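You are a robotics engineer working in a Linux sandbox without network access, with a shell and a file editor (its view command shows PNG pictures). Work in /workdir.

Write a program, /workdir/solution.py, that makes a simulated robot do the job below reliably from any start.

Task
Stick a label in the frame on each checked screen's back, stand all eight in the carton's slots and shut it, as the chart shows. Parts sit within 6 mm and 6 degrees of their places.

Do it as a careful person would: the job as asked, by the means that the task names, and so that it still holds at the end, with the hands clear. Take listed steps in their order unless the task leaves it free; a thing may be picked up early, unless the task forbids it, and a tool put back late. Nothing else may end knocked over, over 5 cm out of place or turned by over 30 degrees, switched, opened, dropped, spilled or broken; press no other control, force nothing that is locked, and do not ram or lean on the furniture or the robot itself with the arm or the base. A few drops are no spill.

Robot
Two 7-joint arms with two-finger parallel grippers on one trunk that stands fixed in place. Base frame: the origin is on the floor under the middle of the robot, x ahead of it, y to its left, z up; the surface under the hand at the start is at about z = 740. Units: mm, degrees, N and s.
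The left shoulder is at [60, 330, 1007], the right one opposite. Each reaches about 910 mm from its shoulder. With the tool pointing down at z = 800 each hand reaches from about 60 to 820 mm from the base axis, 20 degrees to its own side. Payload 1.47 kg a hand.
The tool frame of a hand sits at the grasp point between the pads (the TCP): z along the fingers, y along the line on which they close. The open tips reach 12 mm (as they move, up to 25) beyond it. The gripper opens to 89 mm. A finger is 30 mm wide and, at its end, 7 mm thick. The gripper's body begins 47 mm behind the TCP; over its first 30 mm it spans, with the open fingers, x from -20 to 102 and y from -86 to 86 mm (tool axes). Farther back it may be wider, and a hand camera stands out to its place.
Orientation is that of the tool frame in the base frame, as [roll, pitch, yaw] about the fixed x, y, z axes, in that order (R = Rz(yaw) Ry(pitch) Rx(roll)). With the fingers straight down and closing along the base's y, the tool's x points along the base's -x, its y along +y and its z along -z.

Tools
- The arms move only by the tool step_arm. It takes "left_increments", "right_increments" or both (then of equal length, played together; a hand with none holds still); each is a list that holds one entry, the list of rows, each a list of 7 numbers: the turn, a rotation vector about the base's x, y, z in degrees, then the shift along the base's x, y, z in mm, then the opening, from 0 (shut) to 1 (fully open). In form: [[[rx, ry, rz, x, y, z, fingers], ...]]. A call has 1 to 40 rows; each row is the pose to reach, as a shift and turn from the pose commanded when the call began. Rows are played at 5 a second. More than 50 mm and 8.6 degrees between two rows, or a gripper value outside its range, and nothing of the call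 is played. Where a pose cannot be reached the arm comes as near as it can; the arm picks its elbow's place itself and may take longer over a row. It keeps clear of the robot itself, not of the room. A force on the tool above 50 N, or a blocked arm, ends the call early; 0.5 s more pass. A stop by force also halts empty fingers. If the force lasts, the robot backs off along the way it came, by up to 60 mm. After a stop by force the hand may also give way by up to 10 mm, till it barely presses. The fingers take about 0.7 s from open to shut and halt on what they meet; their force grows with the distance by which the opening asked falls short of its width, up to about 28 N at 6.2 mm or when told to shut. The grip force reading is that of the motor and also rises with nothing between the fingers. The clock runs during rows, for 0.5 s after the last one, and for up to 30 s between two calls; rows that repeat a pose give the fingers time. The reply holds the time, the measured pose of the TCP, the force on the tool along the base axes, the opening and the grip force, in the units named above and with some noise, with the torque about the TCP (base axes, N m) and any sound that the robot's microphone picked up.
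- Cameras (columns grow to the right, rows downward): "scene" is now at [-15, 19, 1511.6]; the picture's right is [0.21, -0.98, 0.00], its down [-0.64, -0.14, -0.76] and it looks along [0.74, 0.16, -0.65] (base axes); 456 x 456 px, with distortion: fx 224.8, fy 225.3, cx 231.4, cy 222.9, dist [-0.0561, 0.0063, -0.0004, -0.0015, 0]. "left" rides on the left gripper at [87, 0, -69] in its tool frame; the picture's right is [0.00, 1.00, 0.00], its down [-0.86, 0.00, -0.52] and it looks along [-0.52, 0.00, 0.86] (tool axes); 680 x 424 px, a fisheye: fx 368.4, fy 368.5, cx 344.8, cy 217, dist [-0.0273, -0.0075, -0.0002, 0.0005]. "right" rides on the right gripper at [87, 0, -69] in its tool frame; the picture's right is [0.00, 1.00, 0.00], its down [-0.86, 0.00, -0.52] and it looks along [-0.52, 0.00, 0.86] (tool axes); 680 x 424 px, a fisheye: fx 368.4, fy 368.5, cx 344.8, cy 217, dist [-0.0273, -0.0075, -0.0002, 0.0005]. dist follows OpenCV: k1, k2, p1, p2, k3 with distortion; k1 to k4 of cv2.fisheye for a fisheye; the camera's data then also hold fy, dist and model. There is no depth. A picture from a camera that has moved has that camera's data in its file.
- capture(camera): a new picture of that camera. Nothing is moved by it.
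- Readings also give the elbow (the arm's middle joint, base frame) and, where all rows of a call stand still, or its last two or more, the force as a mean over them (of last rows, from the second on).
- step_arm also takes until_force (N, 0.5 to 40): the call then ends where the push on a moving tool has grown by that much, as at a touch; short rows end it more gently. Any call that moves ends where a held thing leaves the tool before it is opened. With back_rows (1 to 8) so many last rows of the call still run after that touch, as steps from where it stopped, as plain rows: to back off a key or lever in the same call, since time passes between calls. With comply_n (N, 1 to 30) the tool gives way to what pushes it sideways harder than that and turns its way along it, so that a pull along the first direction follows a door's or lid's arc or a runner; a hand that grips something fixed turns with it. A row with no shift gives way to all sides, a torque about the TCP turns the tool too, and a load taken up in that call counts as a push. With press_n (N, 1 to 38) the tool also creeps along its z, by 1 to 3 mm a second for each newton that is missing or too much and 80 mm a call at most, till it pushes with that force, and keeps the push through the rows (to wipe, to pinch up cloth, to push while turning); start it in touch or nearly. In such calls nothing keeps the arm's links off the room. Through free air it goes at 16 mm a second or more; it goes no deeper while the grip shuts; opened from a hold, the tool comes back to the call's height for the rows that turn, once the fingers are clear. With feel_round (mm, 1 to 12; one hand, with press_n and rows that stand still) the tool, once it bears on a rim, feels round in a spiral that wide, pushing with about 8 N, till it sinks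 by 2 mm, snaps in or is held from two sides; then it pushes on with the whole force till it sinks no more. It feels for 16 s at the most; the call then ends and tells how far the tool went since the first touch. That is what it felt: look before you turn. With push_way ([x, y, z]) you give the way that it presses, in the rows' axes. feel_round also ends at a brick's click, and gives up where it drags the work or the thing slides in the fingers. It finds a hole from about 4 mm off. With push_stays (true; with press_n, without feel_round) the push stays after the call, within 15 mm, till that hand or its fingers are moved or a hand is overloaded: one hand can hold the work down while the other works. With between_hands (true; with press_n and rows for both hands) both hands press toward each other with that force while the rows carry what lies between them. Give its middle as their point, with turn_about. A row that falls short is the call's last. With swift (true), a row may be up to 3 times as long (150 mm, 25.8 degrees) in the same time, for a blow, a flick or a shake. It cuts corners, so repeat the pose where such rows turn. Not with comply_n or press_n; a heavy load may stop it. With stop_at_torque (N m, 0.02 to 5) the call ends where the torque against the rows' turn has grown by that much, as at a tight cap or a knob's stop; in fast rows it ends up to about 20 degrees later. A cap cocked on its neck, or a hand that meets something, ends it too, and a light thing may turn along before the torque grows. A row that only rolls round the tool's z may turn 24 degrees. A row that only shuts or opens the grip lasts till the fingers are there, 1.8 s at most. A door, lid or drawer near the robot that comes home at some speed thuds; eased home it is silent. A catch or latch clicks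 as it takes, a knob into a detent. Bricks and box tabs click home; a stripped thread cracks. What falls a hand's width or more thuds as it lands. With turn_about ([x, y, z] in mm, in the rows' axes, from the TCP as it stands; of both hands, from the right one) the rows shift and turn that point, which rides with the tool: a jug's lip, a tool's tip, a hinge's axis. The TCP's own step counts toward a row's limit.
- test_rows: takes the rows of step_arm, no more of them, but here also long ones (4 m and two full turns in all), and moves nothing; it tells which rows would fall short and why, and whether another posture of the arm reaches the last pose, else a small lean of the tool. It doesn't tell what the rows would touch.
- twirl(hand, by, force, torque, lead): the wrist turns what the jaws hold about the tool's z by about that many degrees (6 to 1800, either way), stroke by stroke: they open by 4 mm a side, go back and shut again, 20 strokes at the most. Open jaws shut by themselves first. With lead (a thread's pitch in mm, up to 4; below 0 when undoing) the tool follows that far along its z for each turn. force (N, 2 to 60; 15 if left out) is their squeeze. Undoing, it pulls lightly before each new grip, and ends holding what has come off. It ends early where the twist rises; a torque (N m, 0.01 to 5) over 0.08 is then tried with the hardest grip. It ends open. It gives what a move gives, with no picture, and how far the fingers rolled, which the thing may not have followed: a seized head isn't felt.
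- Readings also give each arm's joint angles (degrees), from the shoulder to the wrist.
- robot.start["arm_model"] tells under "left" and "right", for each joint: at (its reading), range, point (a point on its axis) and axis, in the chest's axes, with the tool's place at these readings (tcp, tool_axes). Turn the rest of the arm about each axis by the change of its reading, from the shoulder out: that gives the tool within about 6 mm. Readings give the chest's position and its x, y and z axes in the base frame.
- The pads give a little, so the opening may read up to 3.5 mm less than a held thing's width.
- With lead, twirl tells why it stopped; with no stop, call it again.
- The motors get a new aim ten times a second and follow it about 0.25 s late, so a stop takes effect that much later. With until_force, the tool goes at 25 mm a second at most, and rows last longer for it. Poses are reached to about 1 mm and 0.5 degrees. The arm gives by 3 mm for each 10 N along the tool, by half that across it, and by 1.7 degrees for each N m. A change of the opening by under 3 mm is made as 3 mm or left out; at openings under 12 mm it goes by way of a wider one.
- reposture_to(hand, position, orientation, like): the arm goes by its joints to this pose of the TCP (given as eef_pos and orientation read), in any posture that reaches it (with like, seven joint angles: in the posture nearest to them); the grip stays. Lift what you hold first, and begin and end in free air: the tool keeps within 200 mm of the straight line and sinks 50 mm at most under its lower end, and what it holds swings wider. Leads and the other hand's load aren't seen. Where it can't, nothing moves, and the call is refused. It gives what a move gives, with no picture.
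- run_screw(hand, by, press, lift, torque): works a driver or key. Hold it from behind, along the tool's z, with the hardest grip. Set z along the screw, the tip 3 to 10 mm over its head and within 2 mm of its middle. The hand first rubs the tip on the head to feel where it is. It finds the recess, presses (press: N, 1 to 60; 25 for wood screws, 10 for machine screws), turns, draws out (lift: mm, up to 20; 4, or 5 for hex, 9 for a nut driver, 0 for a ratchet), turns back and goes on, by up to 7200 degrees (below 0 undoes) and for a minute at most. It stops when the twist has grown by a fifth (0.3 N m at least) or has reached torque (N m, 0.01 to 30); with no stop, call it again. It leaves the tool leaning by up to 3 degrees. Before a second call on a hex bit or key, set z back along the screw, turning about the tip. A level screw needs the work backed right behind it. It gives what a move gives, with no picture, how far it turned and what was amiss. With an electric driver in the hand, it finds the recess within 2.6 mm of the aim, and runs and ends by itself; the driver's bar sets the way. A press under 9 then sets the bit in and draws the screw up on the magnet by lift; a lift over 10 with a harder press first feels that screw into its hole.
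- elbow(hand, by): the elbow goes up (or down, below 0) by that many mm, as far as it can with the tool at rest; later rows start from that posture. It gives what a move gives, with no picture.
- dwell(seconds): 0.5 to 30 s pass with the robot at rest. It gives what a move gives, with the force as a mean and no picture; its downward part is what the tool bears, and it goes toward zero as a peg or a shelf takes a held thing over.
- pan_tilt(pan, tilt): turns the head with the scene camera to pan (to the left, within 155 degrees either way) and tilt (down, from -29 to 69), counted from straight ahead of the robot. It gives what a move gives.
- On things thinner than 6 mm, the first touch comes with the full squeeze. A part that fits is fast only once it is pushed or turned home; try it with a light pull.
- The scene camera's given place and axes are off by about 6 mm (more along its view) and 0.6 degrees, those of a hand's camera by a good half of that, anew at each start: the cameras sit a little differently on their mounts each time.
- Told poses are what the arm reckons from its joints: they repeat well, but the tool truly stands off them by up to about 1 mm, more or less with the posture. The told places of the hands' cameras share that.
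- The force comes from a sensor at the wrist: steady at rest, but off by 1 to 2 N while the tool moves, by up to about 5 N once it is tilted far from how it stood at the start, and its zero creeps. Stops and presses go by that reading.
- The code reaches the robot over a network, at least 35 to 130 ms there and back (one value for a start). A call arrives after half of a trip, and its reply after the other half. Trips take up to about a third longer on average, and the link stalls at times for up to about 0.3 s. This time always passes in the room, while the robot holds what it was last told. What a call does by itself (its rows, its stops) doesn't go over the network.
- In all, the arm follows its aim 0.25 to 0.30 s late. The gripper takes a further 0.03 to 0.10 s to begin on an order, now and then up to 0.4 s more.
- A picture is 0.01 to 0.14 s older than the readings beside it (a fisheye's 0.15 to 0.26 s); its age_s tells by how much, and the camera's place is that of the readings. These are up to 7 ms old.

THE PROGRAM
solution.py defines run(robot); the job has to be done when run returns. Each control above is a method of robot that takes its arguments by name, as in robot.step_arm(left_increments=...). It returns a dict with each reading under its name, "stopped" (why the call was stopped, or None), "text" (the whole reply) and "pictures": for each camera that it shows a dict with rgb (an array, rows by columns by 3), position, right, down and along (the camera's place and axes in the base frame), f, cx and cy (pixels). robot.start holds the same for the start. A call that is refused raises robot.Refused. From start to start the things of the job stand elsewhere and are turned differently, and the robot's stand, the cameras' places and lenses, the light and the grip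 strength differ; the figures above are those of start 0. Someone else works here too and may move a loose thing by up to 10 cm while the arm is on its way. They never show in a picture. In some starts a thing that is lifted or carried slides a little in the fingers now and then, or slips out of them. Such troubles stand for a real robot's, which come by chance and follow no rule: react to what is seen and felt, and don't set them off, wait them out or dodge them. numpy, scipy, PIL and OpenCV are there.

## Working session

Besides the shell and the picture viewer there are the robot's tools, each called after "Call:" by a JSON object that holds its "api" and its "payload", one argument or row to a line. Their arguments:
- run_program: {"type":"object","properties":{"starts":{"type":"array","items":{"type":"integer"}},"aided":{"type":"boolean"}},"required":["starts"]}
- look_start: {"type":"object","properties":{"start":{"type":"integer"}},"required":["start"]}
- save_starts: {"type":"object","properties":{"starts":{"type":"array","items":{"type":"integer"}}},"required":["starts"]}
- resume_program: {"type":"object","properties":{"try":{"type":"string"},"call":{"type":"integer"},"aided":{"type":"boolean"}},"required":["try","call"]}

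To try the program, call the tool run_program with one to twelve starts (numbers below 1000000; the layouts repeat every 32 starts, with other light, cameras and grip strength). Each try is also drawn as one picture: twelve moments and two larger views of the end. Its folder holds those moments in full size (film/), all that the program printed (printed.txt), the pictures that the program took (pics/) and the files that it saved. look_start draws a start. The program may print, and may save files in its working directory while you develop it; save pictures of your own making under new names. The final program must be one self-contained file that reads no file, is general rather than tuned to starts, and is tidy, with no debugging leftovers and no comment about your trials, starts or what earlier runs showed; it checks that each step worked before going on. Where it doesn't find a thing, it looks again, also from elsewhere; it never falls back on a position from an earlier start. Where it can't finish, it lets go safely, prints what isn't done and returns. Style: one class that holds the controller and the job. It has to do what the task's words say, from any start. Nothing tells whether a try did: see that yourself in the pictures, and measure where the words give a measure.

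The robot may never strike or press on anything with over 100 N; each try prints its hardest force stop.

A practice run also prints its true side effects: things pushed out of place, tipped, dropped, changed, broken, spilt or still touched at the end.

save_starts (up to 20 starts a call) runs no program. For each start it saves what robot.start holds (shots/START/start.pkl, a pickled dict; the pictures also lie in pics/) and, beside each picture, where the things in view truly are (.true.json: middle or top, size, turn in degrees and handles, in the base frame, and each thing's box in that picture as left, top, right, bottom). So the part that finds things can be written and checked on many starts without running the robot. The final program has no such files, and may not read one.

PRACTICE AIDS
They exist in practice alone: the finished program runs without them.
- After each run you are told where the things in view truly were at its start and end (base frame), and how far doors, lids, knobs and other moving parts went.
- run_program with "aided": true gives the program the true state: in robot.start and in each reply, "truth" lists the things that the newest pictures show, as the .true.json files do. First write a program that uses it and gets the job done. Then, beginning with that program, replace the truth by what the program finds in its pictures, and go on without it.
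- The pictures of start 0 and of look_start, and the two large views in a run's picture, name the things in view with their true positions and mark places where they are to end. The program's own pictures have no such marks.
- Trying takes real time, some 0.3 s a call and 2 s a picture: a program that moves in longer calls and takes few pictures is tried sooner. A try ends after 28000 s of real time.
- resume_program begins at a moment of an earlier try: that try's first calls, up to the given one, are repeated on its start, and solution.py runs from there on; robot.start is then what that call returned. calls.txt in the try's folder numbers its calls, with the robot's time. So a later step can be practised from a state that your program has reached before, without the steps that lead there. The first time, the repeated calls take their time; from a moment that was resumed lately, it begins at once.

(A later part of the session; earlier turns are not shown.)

```bash
cd /workdir; ls runs/003_start0 runs/003_start0/*/; cat runs/003_start0/calls.txt; head -40 runs/003_start0/printed.txt | cut -c1-300; cat > dev/view.py <<'EOF'
import sys,pickle,glob,os
from PIL import Image, ImageDraw
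import numpy as np
# usage: view.py rundir out scale cols name...
d,out,sc,cols=sys.argv[1],sys.argv[2],float(sys.argv[3]),int(sys.argv[4])
ims=[]
for n in sys.argv[5:]:
    for f in sorted(glob.glob(f'{d}/**/snap_{n}.pkl',recursive=True)):
        p=pickle.load(open(f,'rb'))
        im=Image.fromarray(p['rgb'])
        if p['model']=='fisheye' and not os.environ.get('NOROT'): im=im.rotate(180)
        g=float(os.environ.get('GAMMA',1))
        if g!=1: im=Image.fromarray((255*(np.asarray(im)/255.)**g).astype('uint8'))
        im=im.resize((int(im.width*sc),int(im.height*sc)),Image.LANCZOS)
        ImageDraw.Draw(im).text((5,5),os.path.basename(f)[5:-4],fill=(255,255,0))
        ims.append(im)
w=max(i.width for i in ims);h=max(i.height for i in ims)
W=Image.new('RGB',(w*cols,h*((len(ims)+cols-1)//cols)))
for i,m in enumerate(ims): W.paste(m,((i%cols)*w,(i//cols)*h))
W.save('/workdir/pics/'+out+'.png')
EOF
python3 dev/view.py runs/003_start0 a 2 1 chart chart2
```

```text
runs/003_start0:
calls.txt
film
film.png
pics
printed.txt
snap_10_scene.pkl
snap_block.pkl
snap_block2.pkl
snap_carton.pkl
snap_chart.pkl
snap_chart2.pkl
snap_labels.pkl
snap_labels2.pkl
snap_rack.pkl
snap_rack2.pkl
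solution.py

runs/003_start0/film/:
00_0s.png
01_0s.png
02_8s.png
03_8s.png
04_8s.png
05_13s.png
06_13s.png
07_13s.png
08_13s.png
09_13s.png
10_13s.png
11_13s.png

runs/003_start0/pics/:
000_left.json
000_left.png
000_right.json
000_right.png
000_scene.json
000_scene.png
002_right.json
002_right.png
003_left.json
003_left.png
005_right.json
005_right.png
006_left.json
006_left.png
009_right.json
009_right.png
010_left.json
010_left.png
012_right.json
012_right.png
013_left.json
013_left.png
016_left.json
016_left.png
017_scene.json
017_scene.png
1 2.3 s step_arm
2 2.4 s capture
3 2.5 s capture
4 4.1 s step_arm
5 4.2 s capture
6 4.3 s capture
7 7.8 s step_arm
8 7.9 s capture
9 8.0 s capture
10 10.5 s step_arm
11 10.7 s capture
12 10.8 s capture
13 12.8 s step_arm
14 12.9 s capture
15 13.1 s capture
t=2.3 left p=[449.7, 429.9, 950.2] o=[180.0, 0.0, 179.9] err=[-0.3 -0.1  0.2],0.1 F=[0.1, -0.1, 0.3] T=[0.02, 0.02, 0.0] w=88.7 ff=0.2 q=[69.7, -46.2, -69.2, 128.9, -44.0, 76.4, -158.8] stop=None
    ["left joints allow a turn about the tool's z of: [30.0, -360.0]", "right joints allow a turn about the tool's z of: [260.0, -80.0]"]
t=2.3 right p=[559.8, -100.4, 960.0] o=[179.9, 45.0, 179.7] err=[-0.2 -0.4  0. ],0.2 F=[-0.2, 0.1, -0.1] T=[-0.01, -0.02, 0.0] w=88.7 ff=0.1 q=[30.4, -0.5, -4.8, 131.8, -70.3, 19.0, -91.9] stop=None
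    ["left joints allow a turn about the tool's z of: [30.0, -360.0]", "right joints allow a turn about the tool's z of: [260.0, -80.0]"]
clock: 2.3
left_eef_pos: [449.7, 429.9, 950.2]
left_orientation: [180.0, 0.0, 179.9]
left_wrist_force: [0.1, -0.1, 0.3]
left_mean force: [0.07, -0.09, 0.23]
left_torque: [0.02, 0.02, 0.0]
left_width: 88.7
left_finger_force: 0.2
left_joint angles: [69.7, -46.2, -69.2, 128.9, -44.0, 76.4, -158.8]
left_elbow: [36.9, 532.8, 1223.0]
right_eef_pos: [559.8, -100.4, 960.0]
right_orientation: [179.9, 45.0, 179.7]
right_wrist_force: [-0.2, 0.1, -0.1]
right_mean force: [0.32, 0.26, -0.14]
right_torque: [-0.01, -0.02, 0.0]
right_width: 88.7
right_finger_force: 0.1
right_joint angles: [30.4, -0.5, -4.8, 131.8, -70.3, 19.0, -91.9]
right_elbow: [105.1, -308.9, 1300.0]
left joints allow a turn about the tool's z of: [30.0, -360.0]
right joints allow a turn about the tool's z of: [260.0, -80.0]
chest position: [-0.0, -0.1, 1007.0]
chest axes: [[1.0, 0.0, 0.0], [0.0, 1.0, 0.0], [0.0, 0.0, 1.0]]
head pan, tilt: [12.4, 40.6]
dict_keys(['stopped', 'text', 'clock', 'left_eef_pos', 'left_orientation', 'left_wrist_force', 'left_mean force', 'left_torque', 'left_width', 'left_finger_force', 'left_joint angles', 'left_elbow', 'right_eef_pos', 'right_orientation', 'right_wrist_force', 'right_mean force', 'right_torque', 'right
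t=4.1 left p=[400.0, 430.2, 850.4] o=[-179.9, 20.0, -179.9] err=[0.  0.2 0.4],0.1 F=[0.3, 0.0, -0.1] T=[0.0, 0.03, 0.0] w=88.7 ff=0.1 q=[46.3, -58.3, -75.1, 159.5, -75.6, 47.6, -149.4] stop=None
    ["left joints allow a turn about the tool's z of: [20.0, -360.0]", "right joints allow a turn about the tool's z of: [360.0, -60.0]"]
t=4.1 right p=[640.2, -120.0, 949.7] o=[180.0, 40.1, 179.8] err=[ 0.2  0.  -0.3],0.2 F=[0.1, 0.2, 0.0] T=[-0.02, 0.01, -0.01] w=88.7 ff=0.1 q=[24.4, 11.7, -4.9, 119.4, -48.7, 15.9, -116.3] stop=None
    ["left joints allow a turn about the tool's z of: [20.0, -360.0]", "right joints allow a turn about the tool's z of: [360.0, -60.0]"]
t=7.8 left p=[599.8, 180.4, 949.7] o=[179.8, 0.0, 179.8] err=[-0.2  0.4 -0.3],0.3 F=[0.2, 0.0, -0.2] T=[-0.01, 0.03, -0.01] w=88.7 ff=0.0 q=[141.8, -37.7, -109.4, 94.7, -37.0, 74.6, -141.0] stop=None
    ["left joints allow a turn about the tool's z of: [40.0, -330.0]", "right joints allow a turn about the tool's z of: [340.0, -20.0]"]
t=7.8 right p=[520.0, -140.4, 879.7] o=[-179.8, 0.2, -179.8] err=[ 0.  -0.4 -0.3],0.3 F=[0.0, 0.1, 0.0] T=[-0.02, 0.01, 0.0] w=88.7 ff=0.1 q=[17.2, 11.0, 5.6, 118.6, -1.7, 50.3, -156.5] stop=None
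    ["left joints allow a turn about the tool's z of: [40.0, -330.0]", "right joints allow a turn about the tool's z of: [340.0, -20.0]"]
t=10.5 left p=[430.0, 180.0, 879.7] o=[179.8, 0.0, 179.8] err=[ 0.   0.  -0.3],0.3 F=[0.0, -0.3, 0.1] T=[0.03, 0.01, 0.0] w=88.7 ff=0.2 q=[101.7, -27.8, -76.4, 137.4, -33.9, 54.9, -132.0] stop=None
    ["left joints allow a turn about the tool's z of: [60.0, -330.0]", "right joints allow a turn about the tool's z of: [210.0, -140.0]"]
t=10.5 right p=[479.8, -140.1, 829.7] o=[-179.9, 50.1, -179.8] err=[-0.2 -0.1 -0.3],0.2 F=[0.1, 0.0, -0.1] T=[0.0, 0.01, 0.0] w=88.7 ff=0.1 q=[11.4, 4.0, 17.4, 146.4, -125.1, 27.9, -33.1] stop=None
```

View /workdir/pics/a.png

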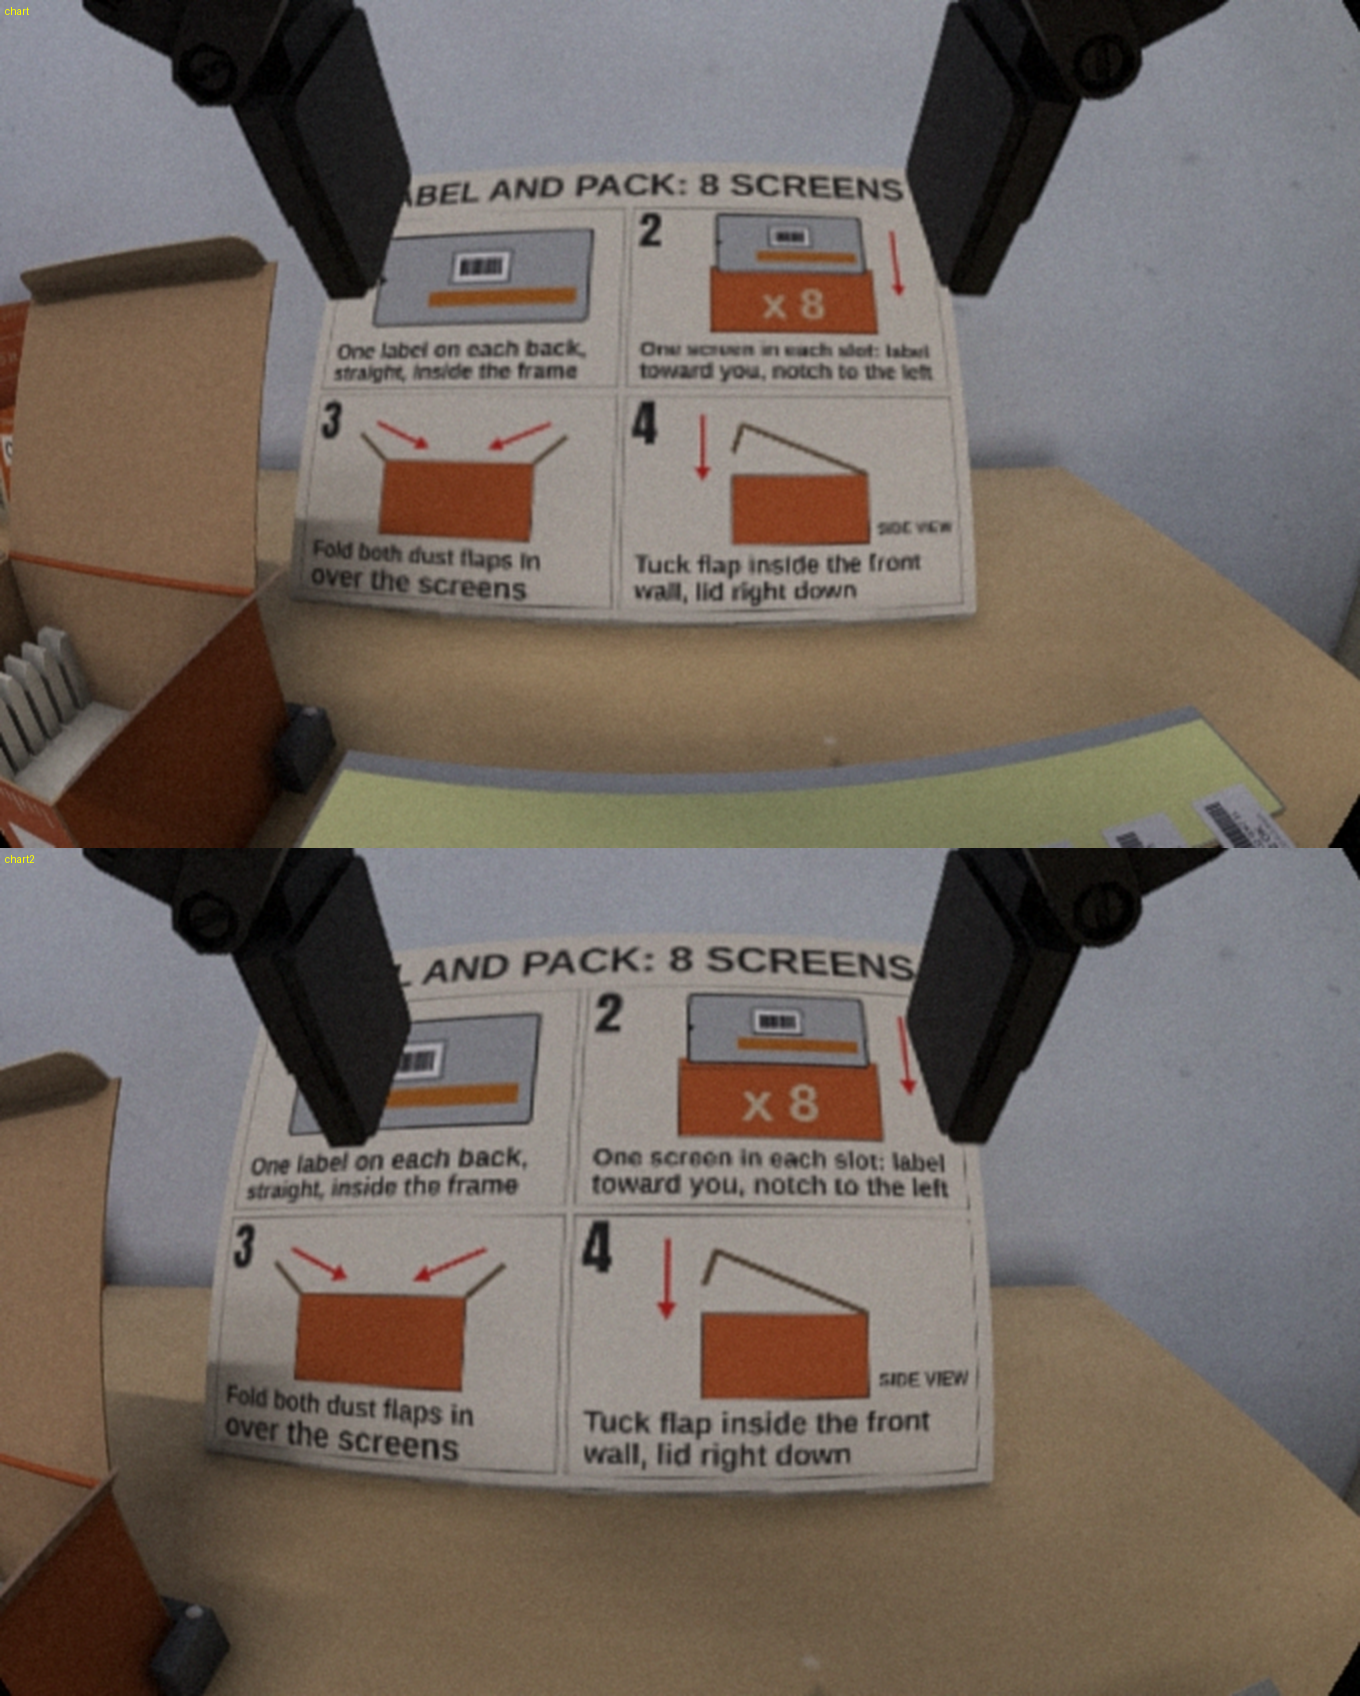

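```bash
cd /workdir; GAMMA=0.7 python3 dev/view.py runs/003_start0 a 2 1 rack rack2;  GAMMA=0.8 python3 dev/view.py runs/003_start0 b 2 1 labels labels2; GAMMA=0.8 python3 dev/view.py runs/003_start0 c 1.5 1 carton block block2
```

```text
(no output)
```

View /workdir/pics/a.png

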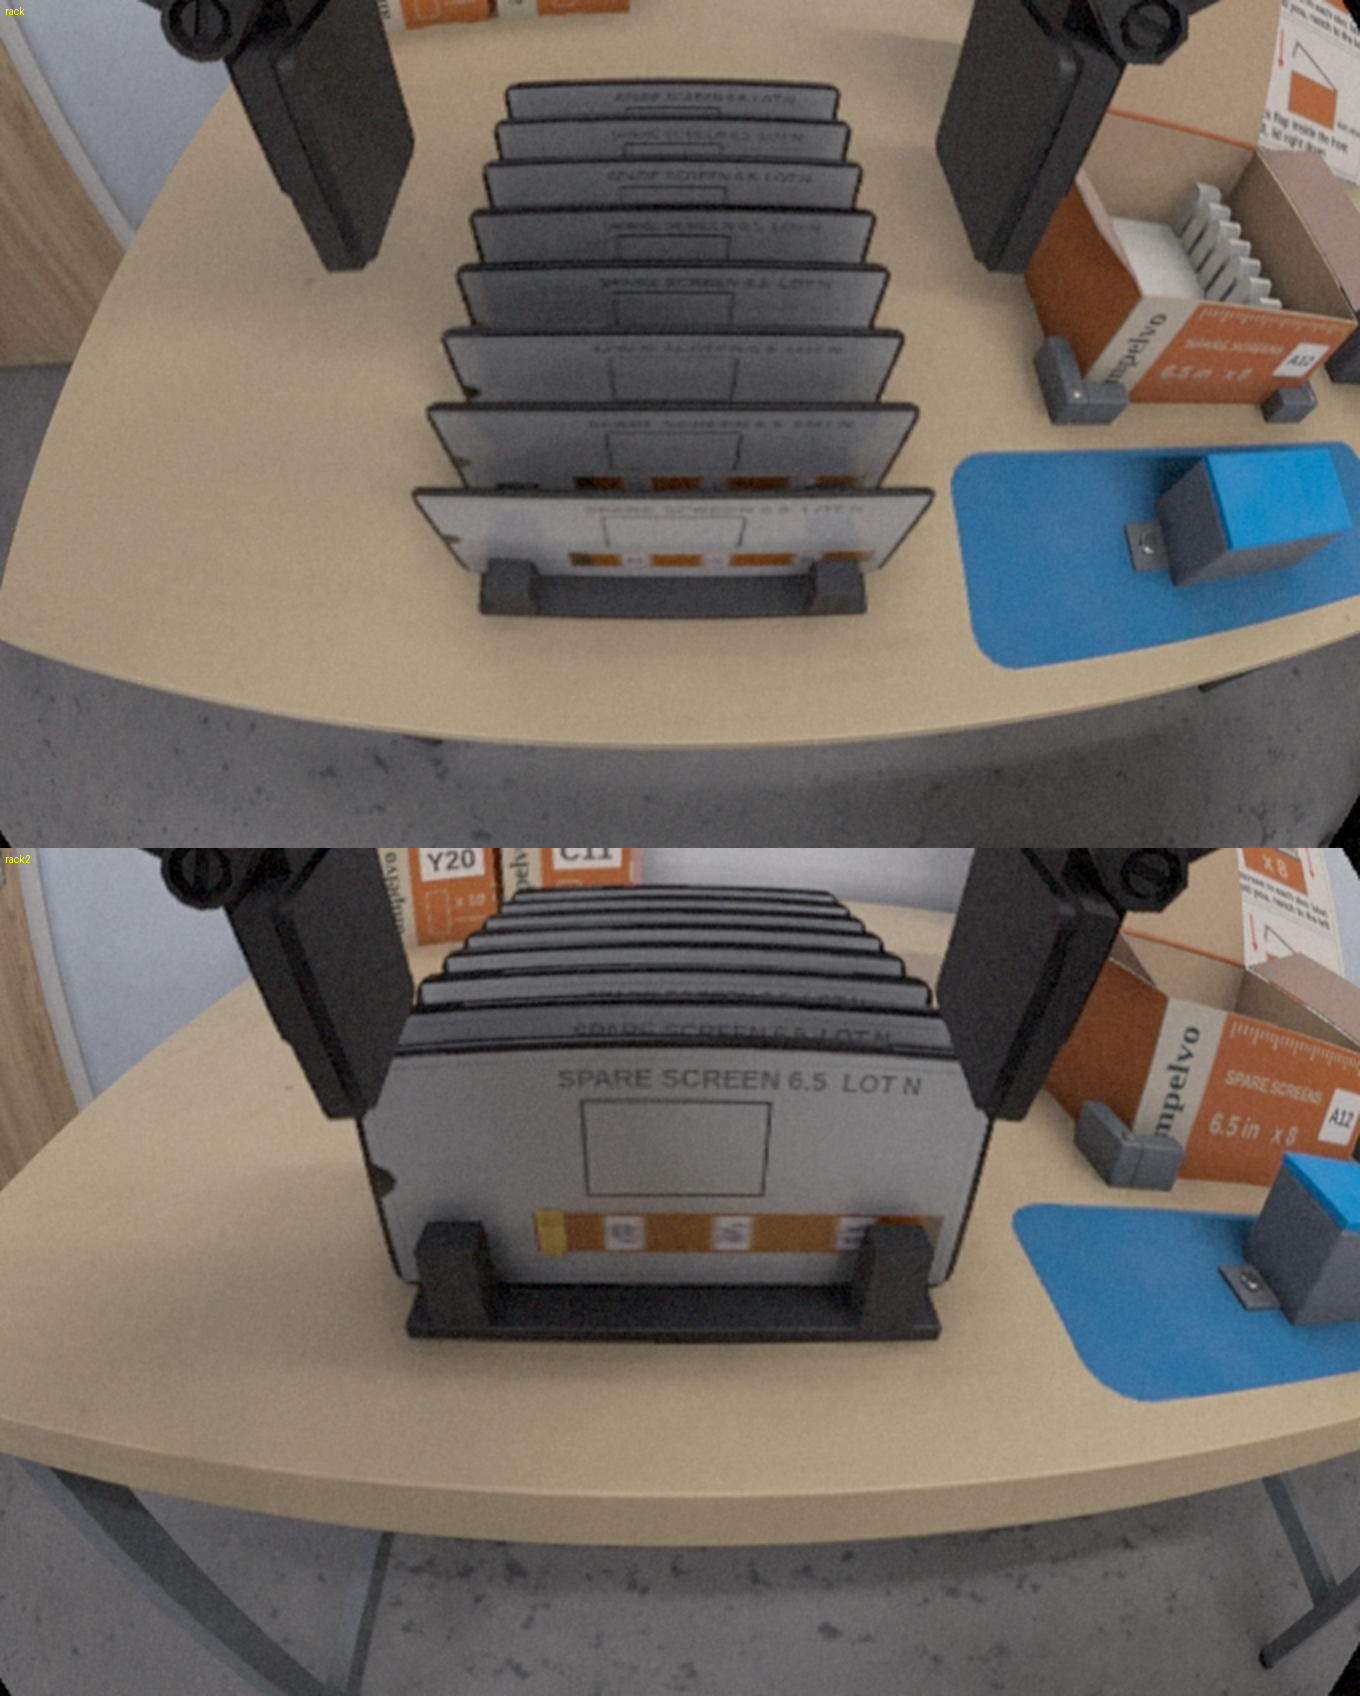

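View /workdir/pics/b.png

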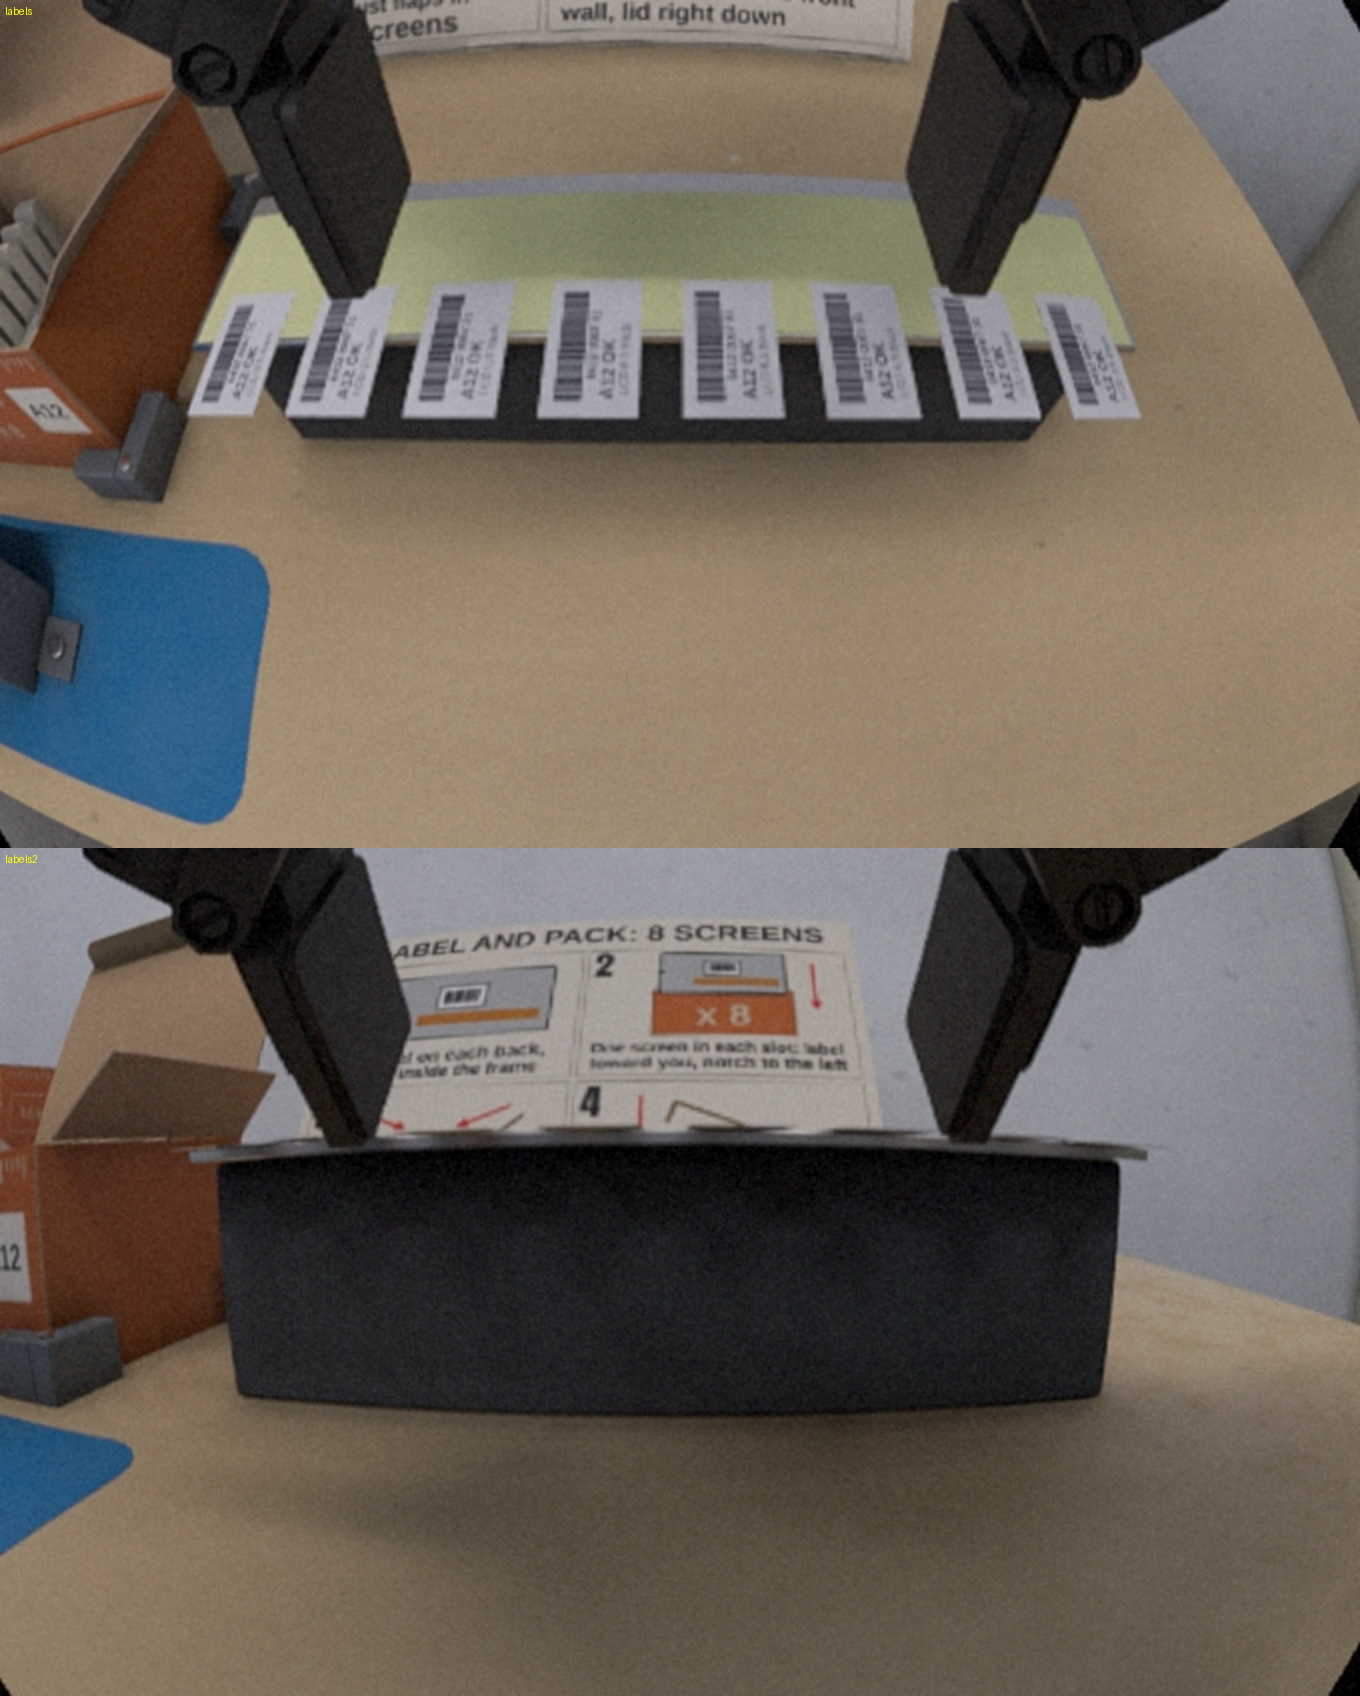

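View /workdir/pics/c.png

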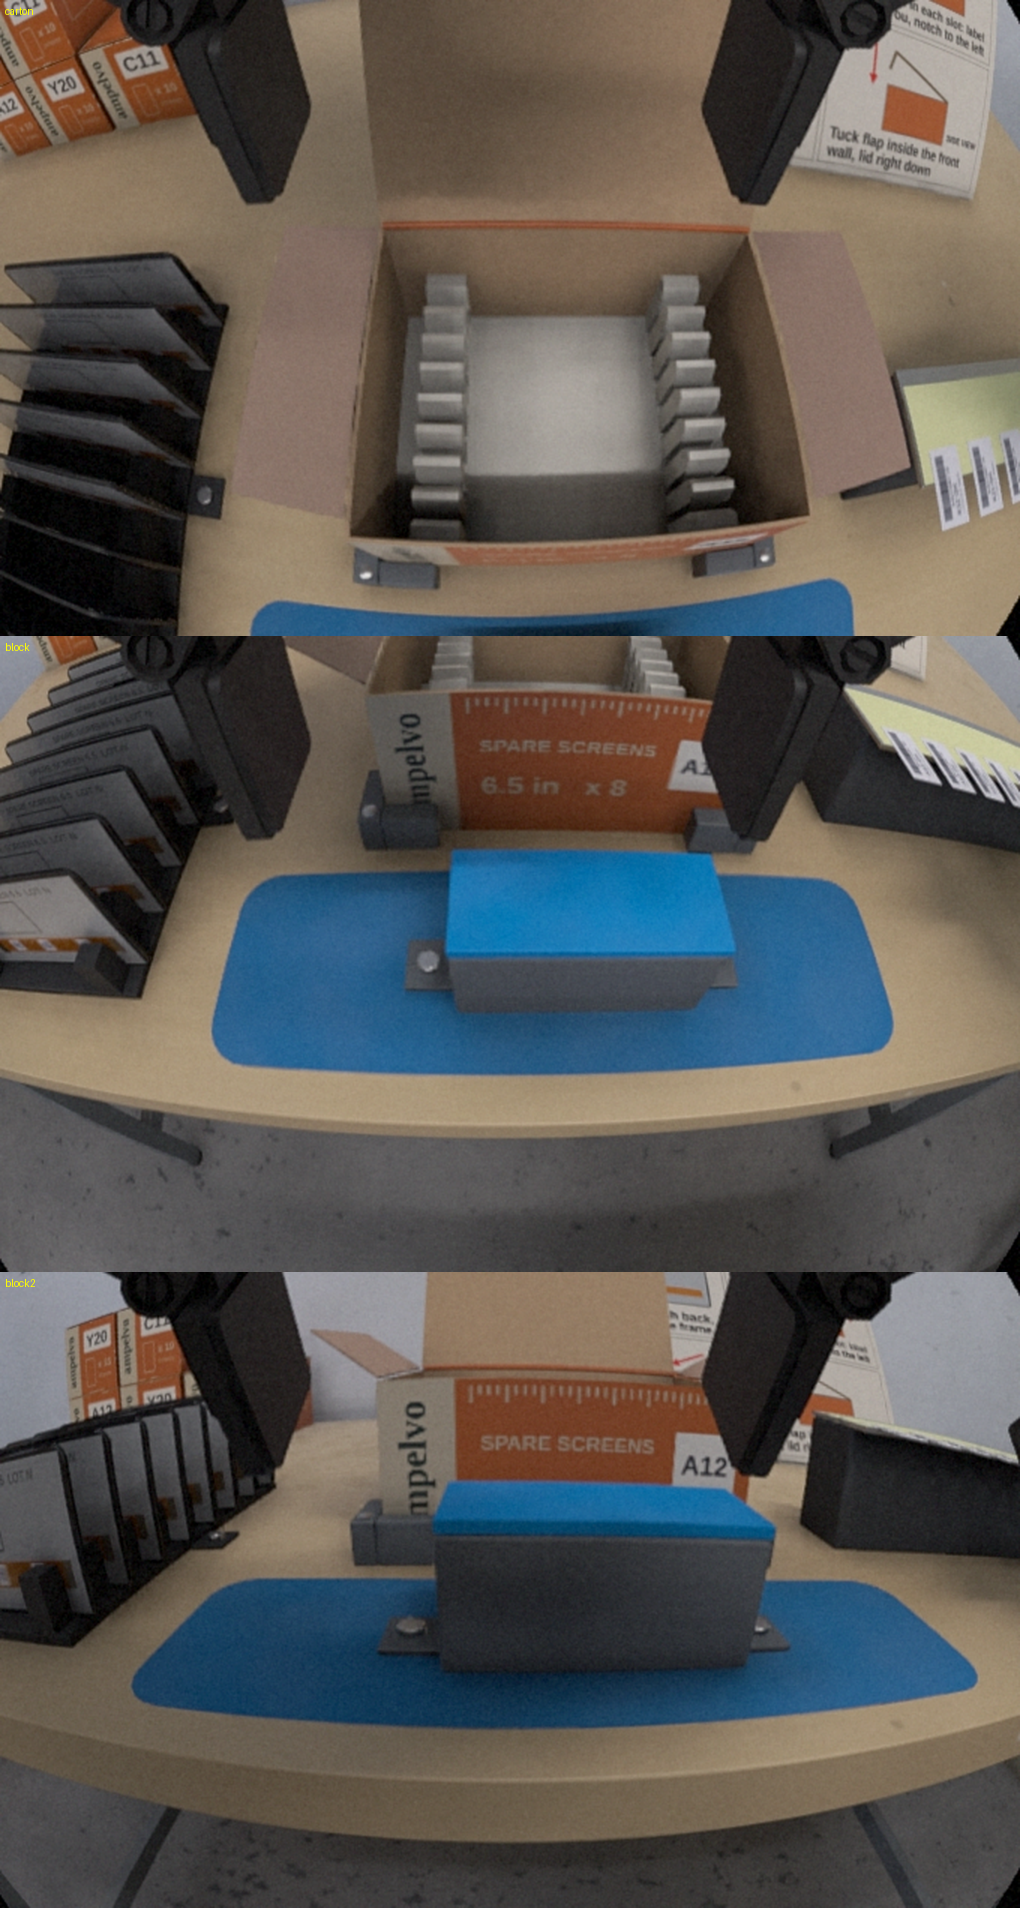

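View /workdir/runs/003_start0/film.png

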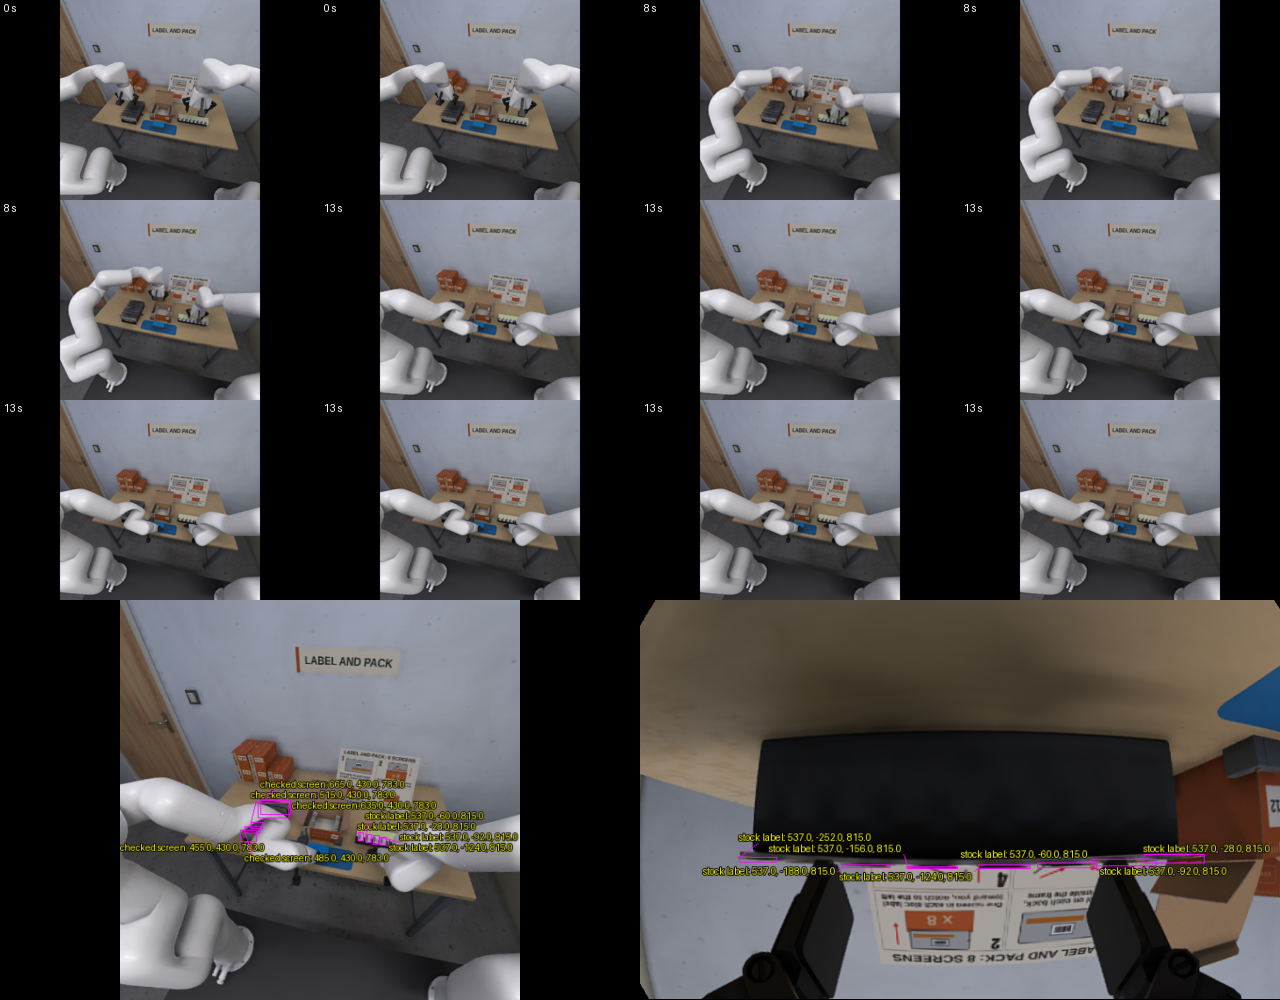

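```bash
cd /workdir; cat > dev/cam.py <<'EOF'
import numpy as np, cv2, pickle, glob
from PIL import Image, ImageDraw
def load(run,name):
    return pickle.load(open(glob.glob(f'/workdir/runs/{run}*/snap_{name}.pkl')[0],'rb'))
def axes(p): return np.array([p['right'],p['down'],p['along']])
def project(p,X):
    c=(np.asarray(X,float)-p['position'])@axes(p).T
    k=p['dist']
    if p['model']=='fisheye':
        r=np.hypot(c[...,0],c[...,1])+1e-9; t=np.arctan2(r,c[...,2])
        d=t*(1+k[0]*t**2+k[1]*t**4+k[2]*t**6+k[3]*t**8)/r
        return np.stack([p['cx']+p['f']*c[...,0]*d,p['cy']+p['fy']*c[...,1]*d],-1)
    x=c[...,0]/c[...,2];y=c[...,1]/c[...,2];r2=x*x+y*y
    d=1+k[0]*r2+k[1]*r2**2+k[4]*r2**3
    return np.stack([p['cx']+p['f']*(x*d+2*k[2]*x*y+k[3]*(r2+2*x*x)),p['cy']+p['fy']*(y*d+k[2]*(r2+2*y*y)+2*k[3]*x*y)],-1)
def ray(p,uv):
    K=np.array([[p['f'],0,p['cx']],[0,p['fy'],p['cy']],[0,0,1]])
    uv=np.array(uv,float).reshape(-1,1,2)
    n=(cv2.fisheye.undistortPoints(uv,K,np.array(p['dist'])) if p['model']=='fisheye' else cv2.undistortPoints(uv,K,np.array(p['dist']))).reshape(-1,2)
    d=np.c_[n,np.ones(len(n))]@axes(p)
    return (d/np.linalg.norm(d,axis=1,keepdims=True)).squeeze()
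def tri(obs):
    A=np.zeros((3,3));b=np.zeros(3)
    for p,uv in obs:
        d=ray(p,uv);M=np.eye(3)-np.outer(d,d);A+=M;b+=M@p['position']
    X=np.linalg.solve(A,b)
    return X,[float(np.linalg.norm(project(p,X)-uv).round(1)) for p,uv in obs]
def onplane(p,uv,ax,val):
    d=ray(p,uv);return p['position']+d*(val-p['position'][ax])/d[ax]
def ortho(p,o,u,v,ur,vr,s):
    U,W=np.meshgrid(np.arange(ur[0],ur[1],1/s),np.arange(vr[0],vr[1],1/s))
    X=np.array(o,float)+U[...,None]*np.array(u,float)+W[...,None]*np.array(v,float)
    m=project(p,X).astype('float32')
    return cv2.remap(p['rgb'],m[...,0],m[...,1],cv2.INTER_CUBIC)
def grid(im,ur,vr,s,step=10,gamma=0.7):
    im=Image.fromarray((255*(im/255.)**gamma).astype('uint8'));d=ImageDraw.Draw(im,'RGBA')
    for a in range(int(np.ceil(ur[0]/step))*step,int(ur[1]),step):
        d.line([((a-ur[0])*s,0),((a-ur[0])*s,im.height)],fill=(0,255,0,60));d.text(((a-ur[0])*s+1,0),str(a),fill=(255,255,0))
    for a in range(int(np.ceil(vr[0]/step))*step,int(vr[1]),step):
        d.line([(0,(a-vr[0])*s),(im.width,(a-vr[0])*s)],fill=(0,255,0,60));d.text((0,(a-vr[0])*s+1),str(a),fill=(255,255,0))
    return im
def stack(ims,out,cols=1):
    ims=[Image.fromarray(i) if isinstance(i,np.ndarray) else i for i in ims]
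    w=max(i.width for i in ims);h=max(i.height for i in ims)
    if cols==1:
        W=Image.new('RGB',(w,sum(i.height for i in ims)));y=0
        for m in ims: W.paste(m,(0,y));y+=m.height
    else:
        W=Image.new('RGB',(w*cols,h*((len(ims)+cols-1)//cols)))
        for i,m in enumerate(ims): W.paste(m,((i%cols)*w,(i//cols)*h))
    W.save(f'/workdir/pics/{out}.png')
EOF
cd dev; python3 -c "
from cam import *
L=lambda n:load('003',n)
def px(u,v,s,off=0): return (679.5-u/s, 423.5-(v-off)/s)
r1,r2=L('rack'),L('rack2')
print('frame TL',tri([(r1,px(603,519,2)),(r2,px(583,1101,2,848))]))
print('frame TR',tri([(r1,px(745,518,2)),(r2,px(771,1103,2,848))]))
print('base FL',tri([(r1,px(480,612,2)),(r2,px(408,1335,2,848))]))
ca,b1,b2=L('carton'),L('block'),L('block2')
print('pad FL',tri([(b1,px(447,952,1.5,636)),(b2,px(434,1523,1.5,1272))]))
print('pad FR',tri([(b1,px(735,949,1.5,636)),(b2,px(775,1528,1.5,1272))]))
print('pad BL',tri([(b1,px(451,850,1.5,636)),(b2,px(453,1481,1.5,1272))]))
print('pad BR',tri([(b1,px(712,854,1.5,636)),(b2,px(727,1489,1.5,1272))]))
print('box FL',tri([(ca,px(351,537,1.5)),(b1,px(367,693,1.5,636)),(b2,px(376,1380,1.5,1272)),(r1,px(1142,294,2))]))
print('box FR',tri([(ca,px(809,517,1.5)),(r1,px(1354,321,2))]))
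print('box BR',tri([(ca,px(750,232,1.5)),(r1,px(1256,150,2))]))
print('box BL',tri([(ca,px(383,228,1.5)),(b2,px(424,1368,1.5,1272))]))
print('flap L front',tri([(ca,px(238,493,1.5)),(b2,px(311,1330,1.5,1272))]))
c1=L('chart');l2=L('labels2');c2=L('chart2');l1=L('labels')
print('lid top R',tri([(c1,px(277,263,2)),(c2,px(120,1078,2,848))]))
print('box BR',tri([(c1,px(252,595,2)),(c2,px(102,1486,2,848)),(l1,px(170,92,2))]))
print('tuck L',tri([(c1,px(22,273,2)),(l2,px(90,945,2,848))]))
print('lid top L',tri([(c1,px(35,305,2)),(l2,px(95,972,2,848))]))
ims=[grid(ortho(r2,(453.5,430,783),(0,-1,0),(0,0,-1),(-95,95),(-45,50),6),(-95,95),(-45,50),6),
grid(ortho(l1,(537,-140,815),(0,-1,0),(-1,0,0),(-140,140),(-70,30),4),(-140,140),(-70,30),4)]
stack(ims,'a')
"
```

```text
frame TL (array([451.87482495, 451.27849999, 807.88304632]), [0.3, 0.3])
frame TR (array([452.3473459 , 406.70034689, 807.3841388 ]), [0.6, 0.7])
base FL (array([438.08849557, 505.59186843, 742.49141015]), [0.0, 0.1])
pad FL (array([437.49310938, 199.49572239, 789.11967051]), [0.6, 0.7])
pad FR (array([438.22729828,  96.25024976, 789.10299041]), [0.8, 0.9])
pad BL (array([481.43188105, 199.12755508, 790.86525332]), [1.4, 1.6])
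pad BR (array([482.16795979,  95.69250012, 789.96408225]), [0.8, 0.8])
box FL (array([536.11108739, 235.58430125, 827.15398808]), [3.4, 2.6, 3.4, 0.4])
box FR (array([535.85870432,  63.5672536 , 827.18493857]), [1.1, 0.6])
box BR (array([672.45995066,  60.19989091, 827.23902361]), [0.2, 0.2])
box BL (array([672.75516541, 235.3644139 , 826.78658609]), [0.1, 0.0])
flap L front (array([542.98185326, 269.11367737, 851.95480902]), [2.5, 1.7])
lid top R (array([724.10544039,  60.84021722, 944.75497151]), [0.5, 0.7])
box BR (array([670.49009202,  65.32277103, 820.84077237]), [4.3, 2.5, 5.9])
tuck L (array([713.20202965, 226.92469719, 956.47474777]), [0.5, 0.4])
lid top L (array([720.47884785, 225.20014405, 938.80655094]), [0.4, 0.3])
```

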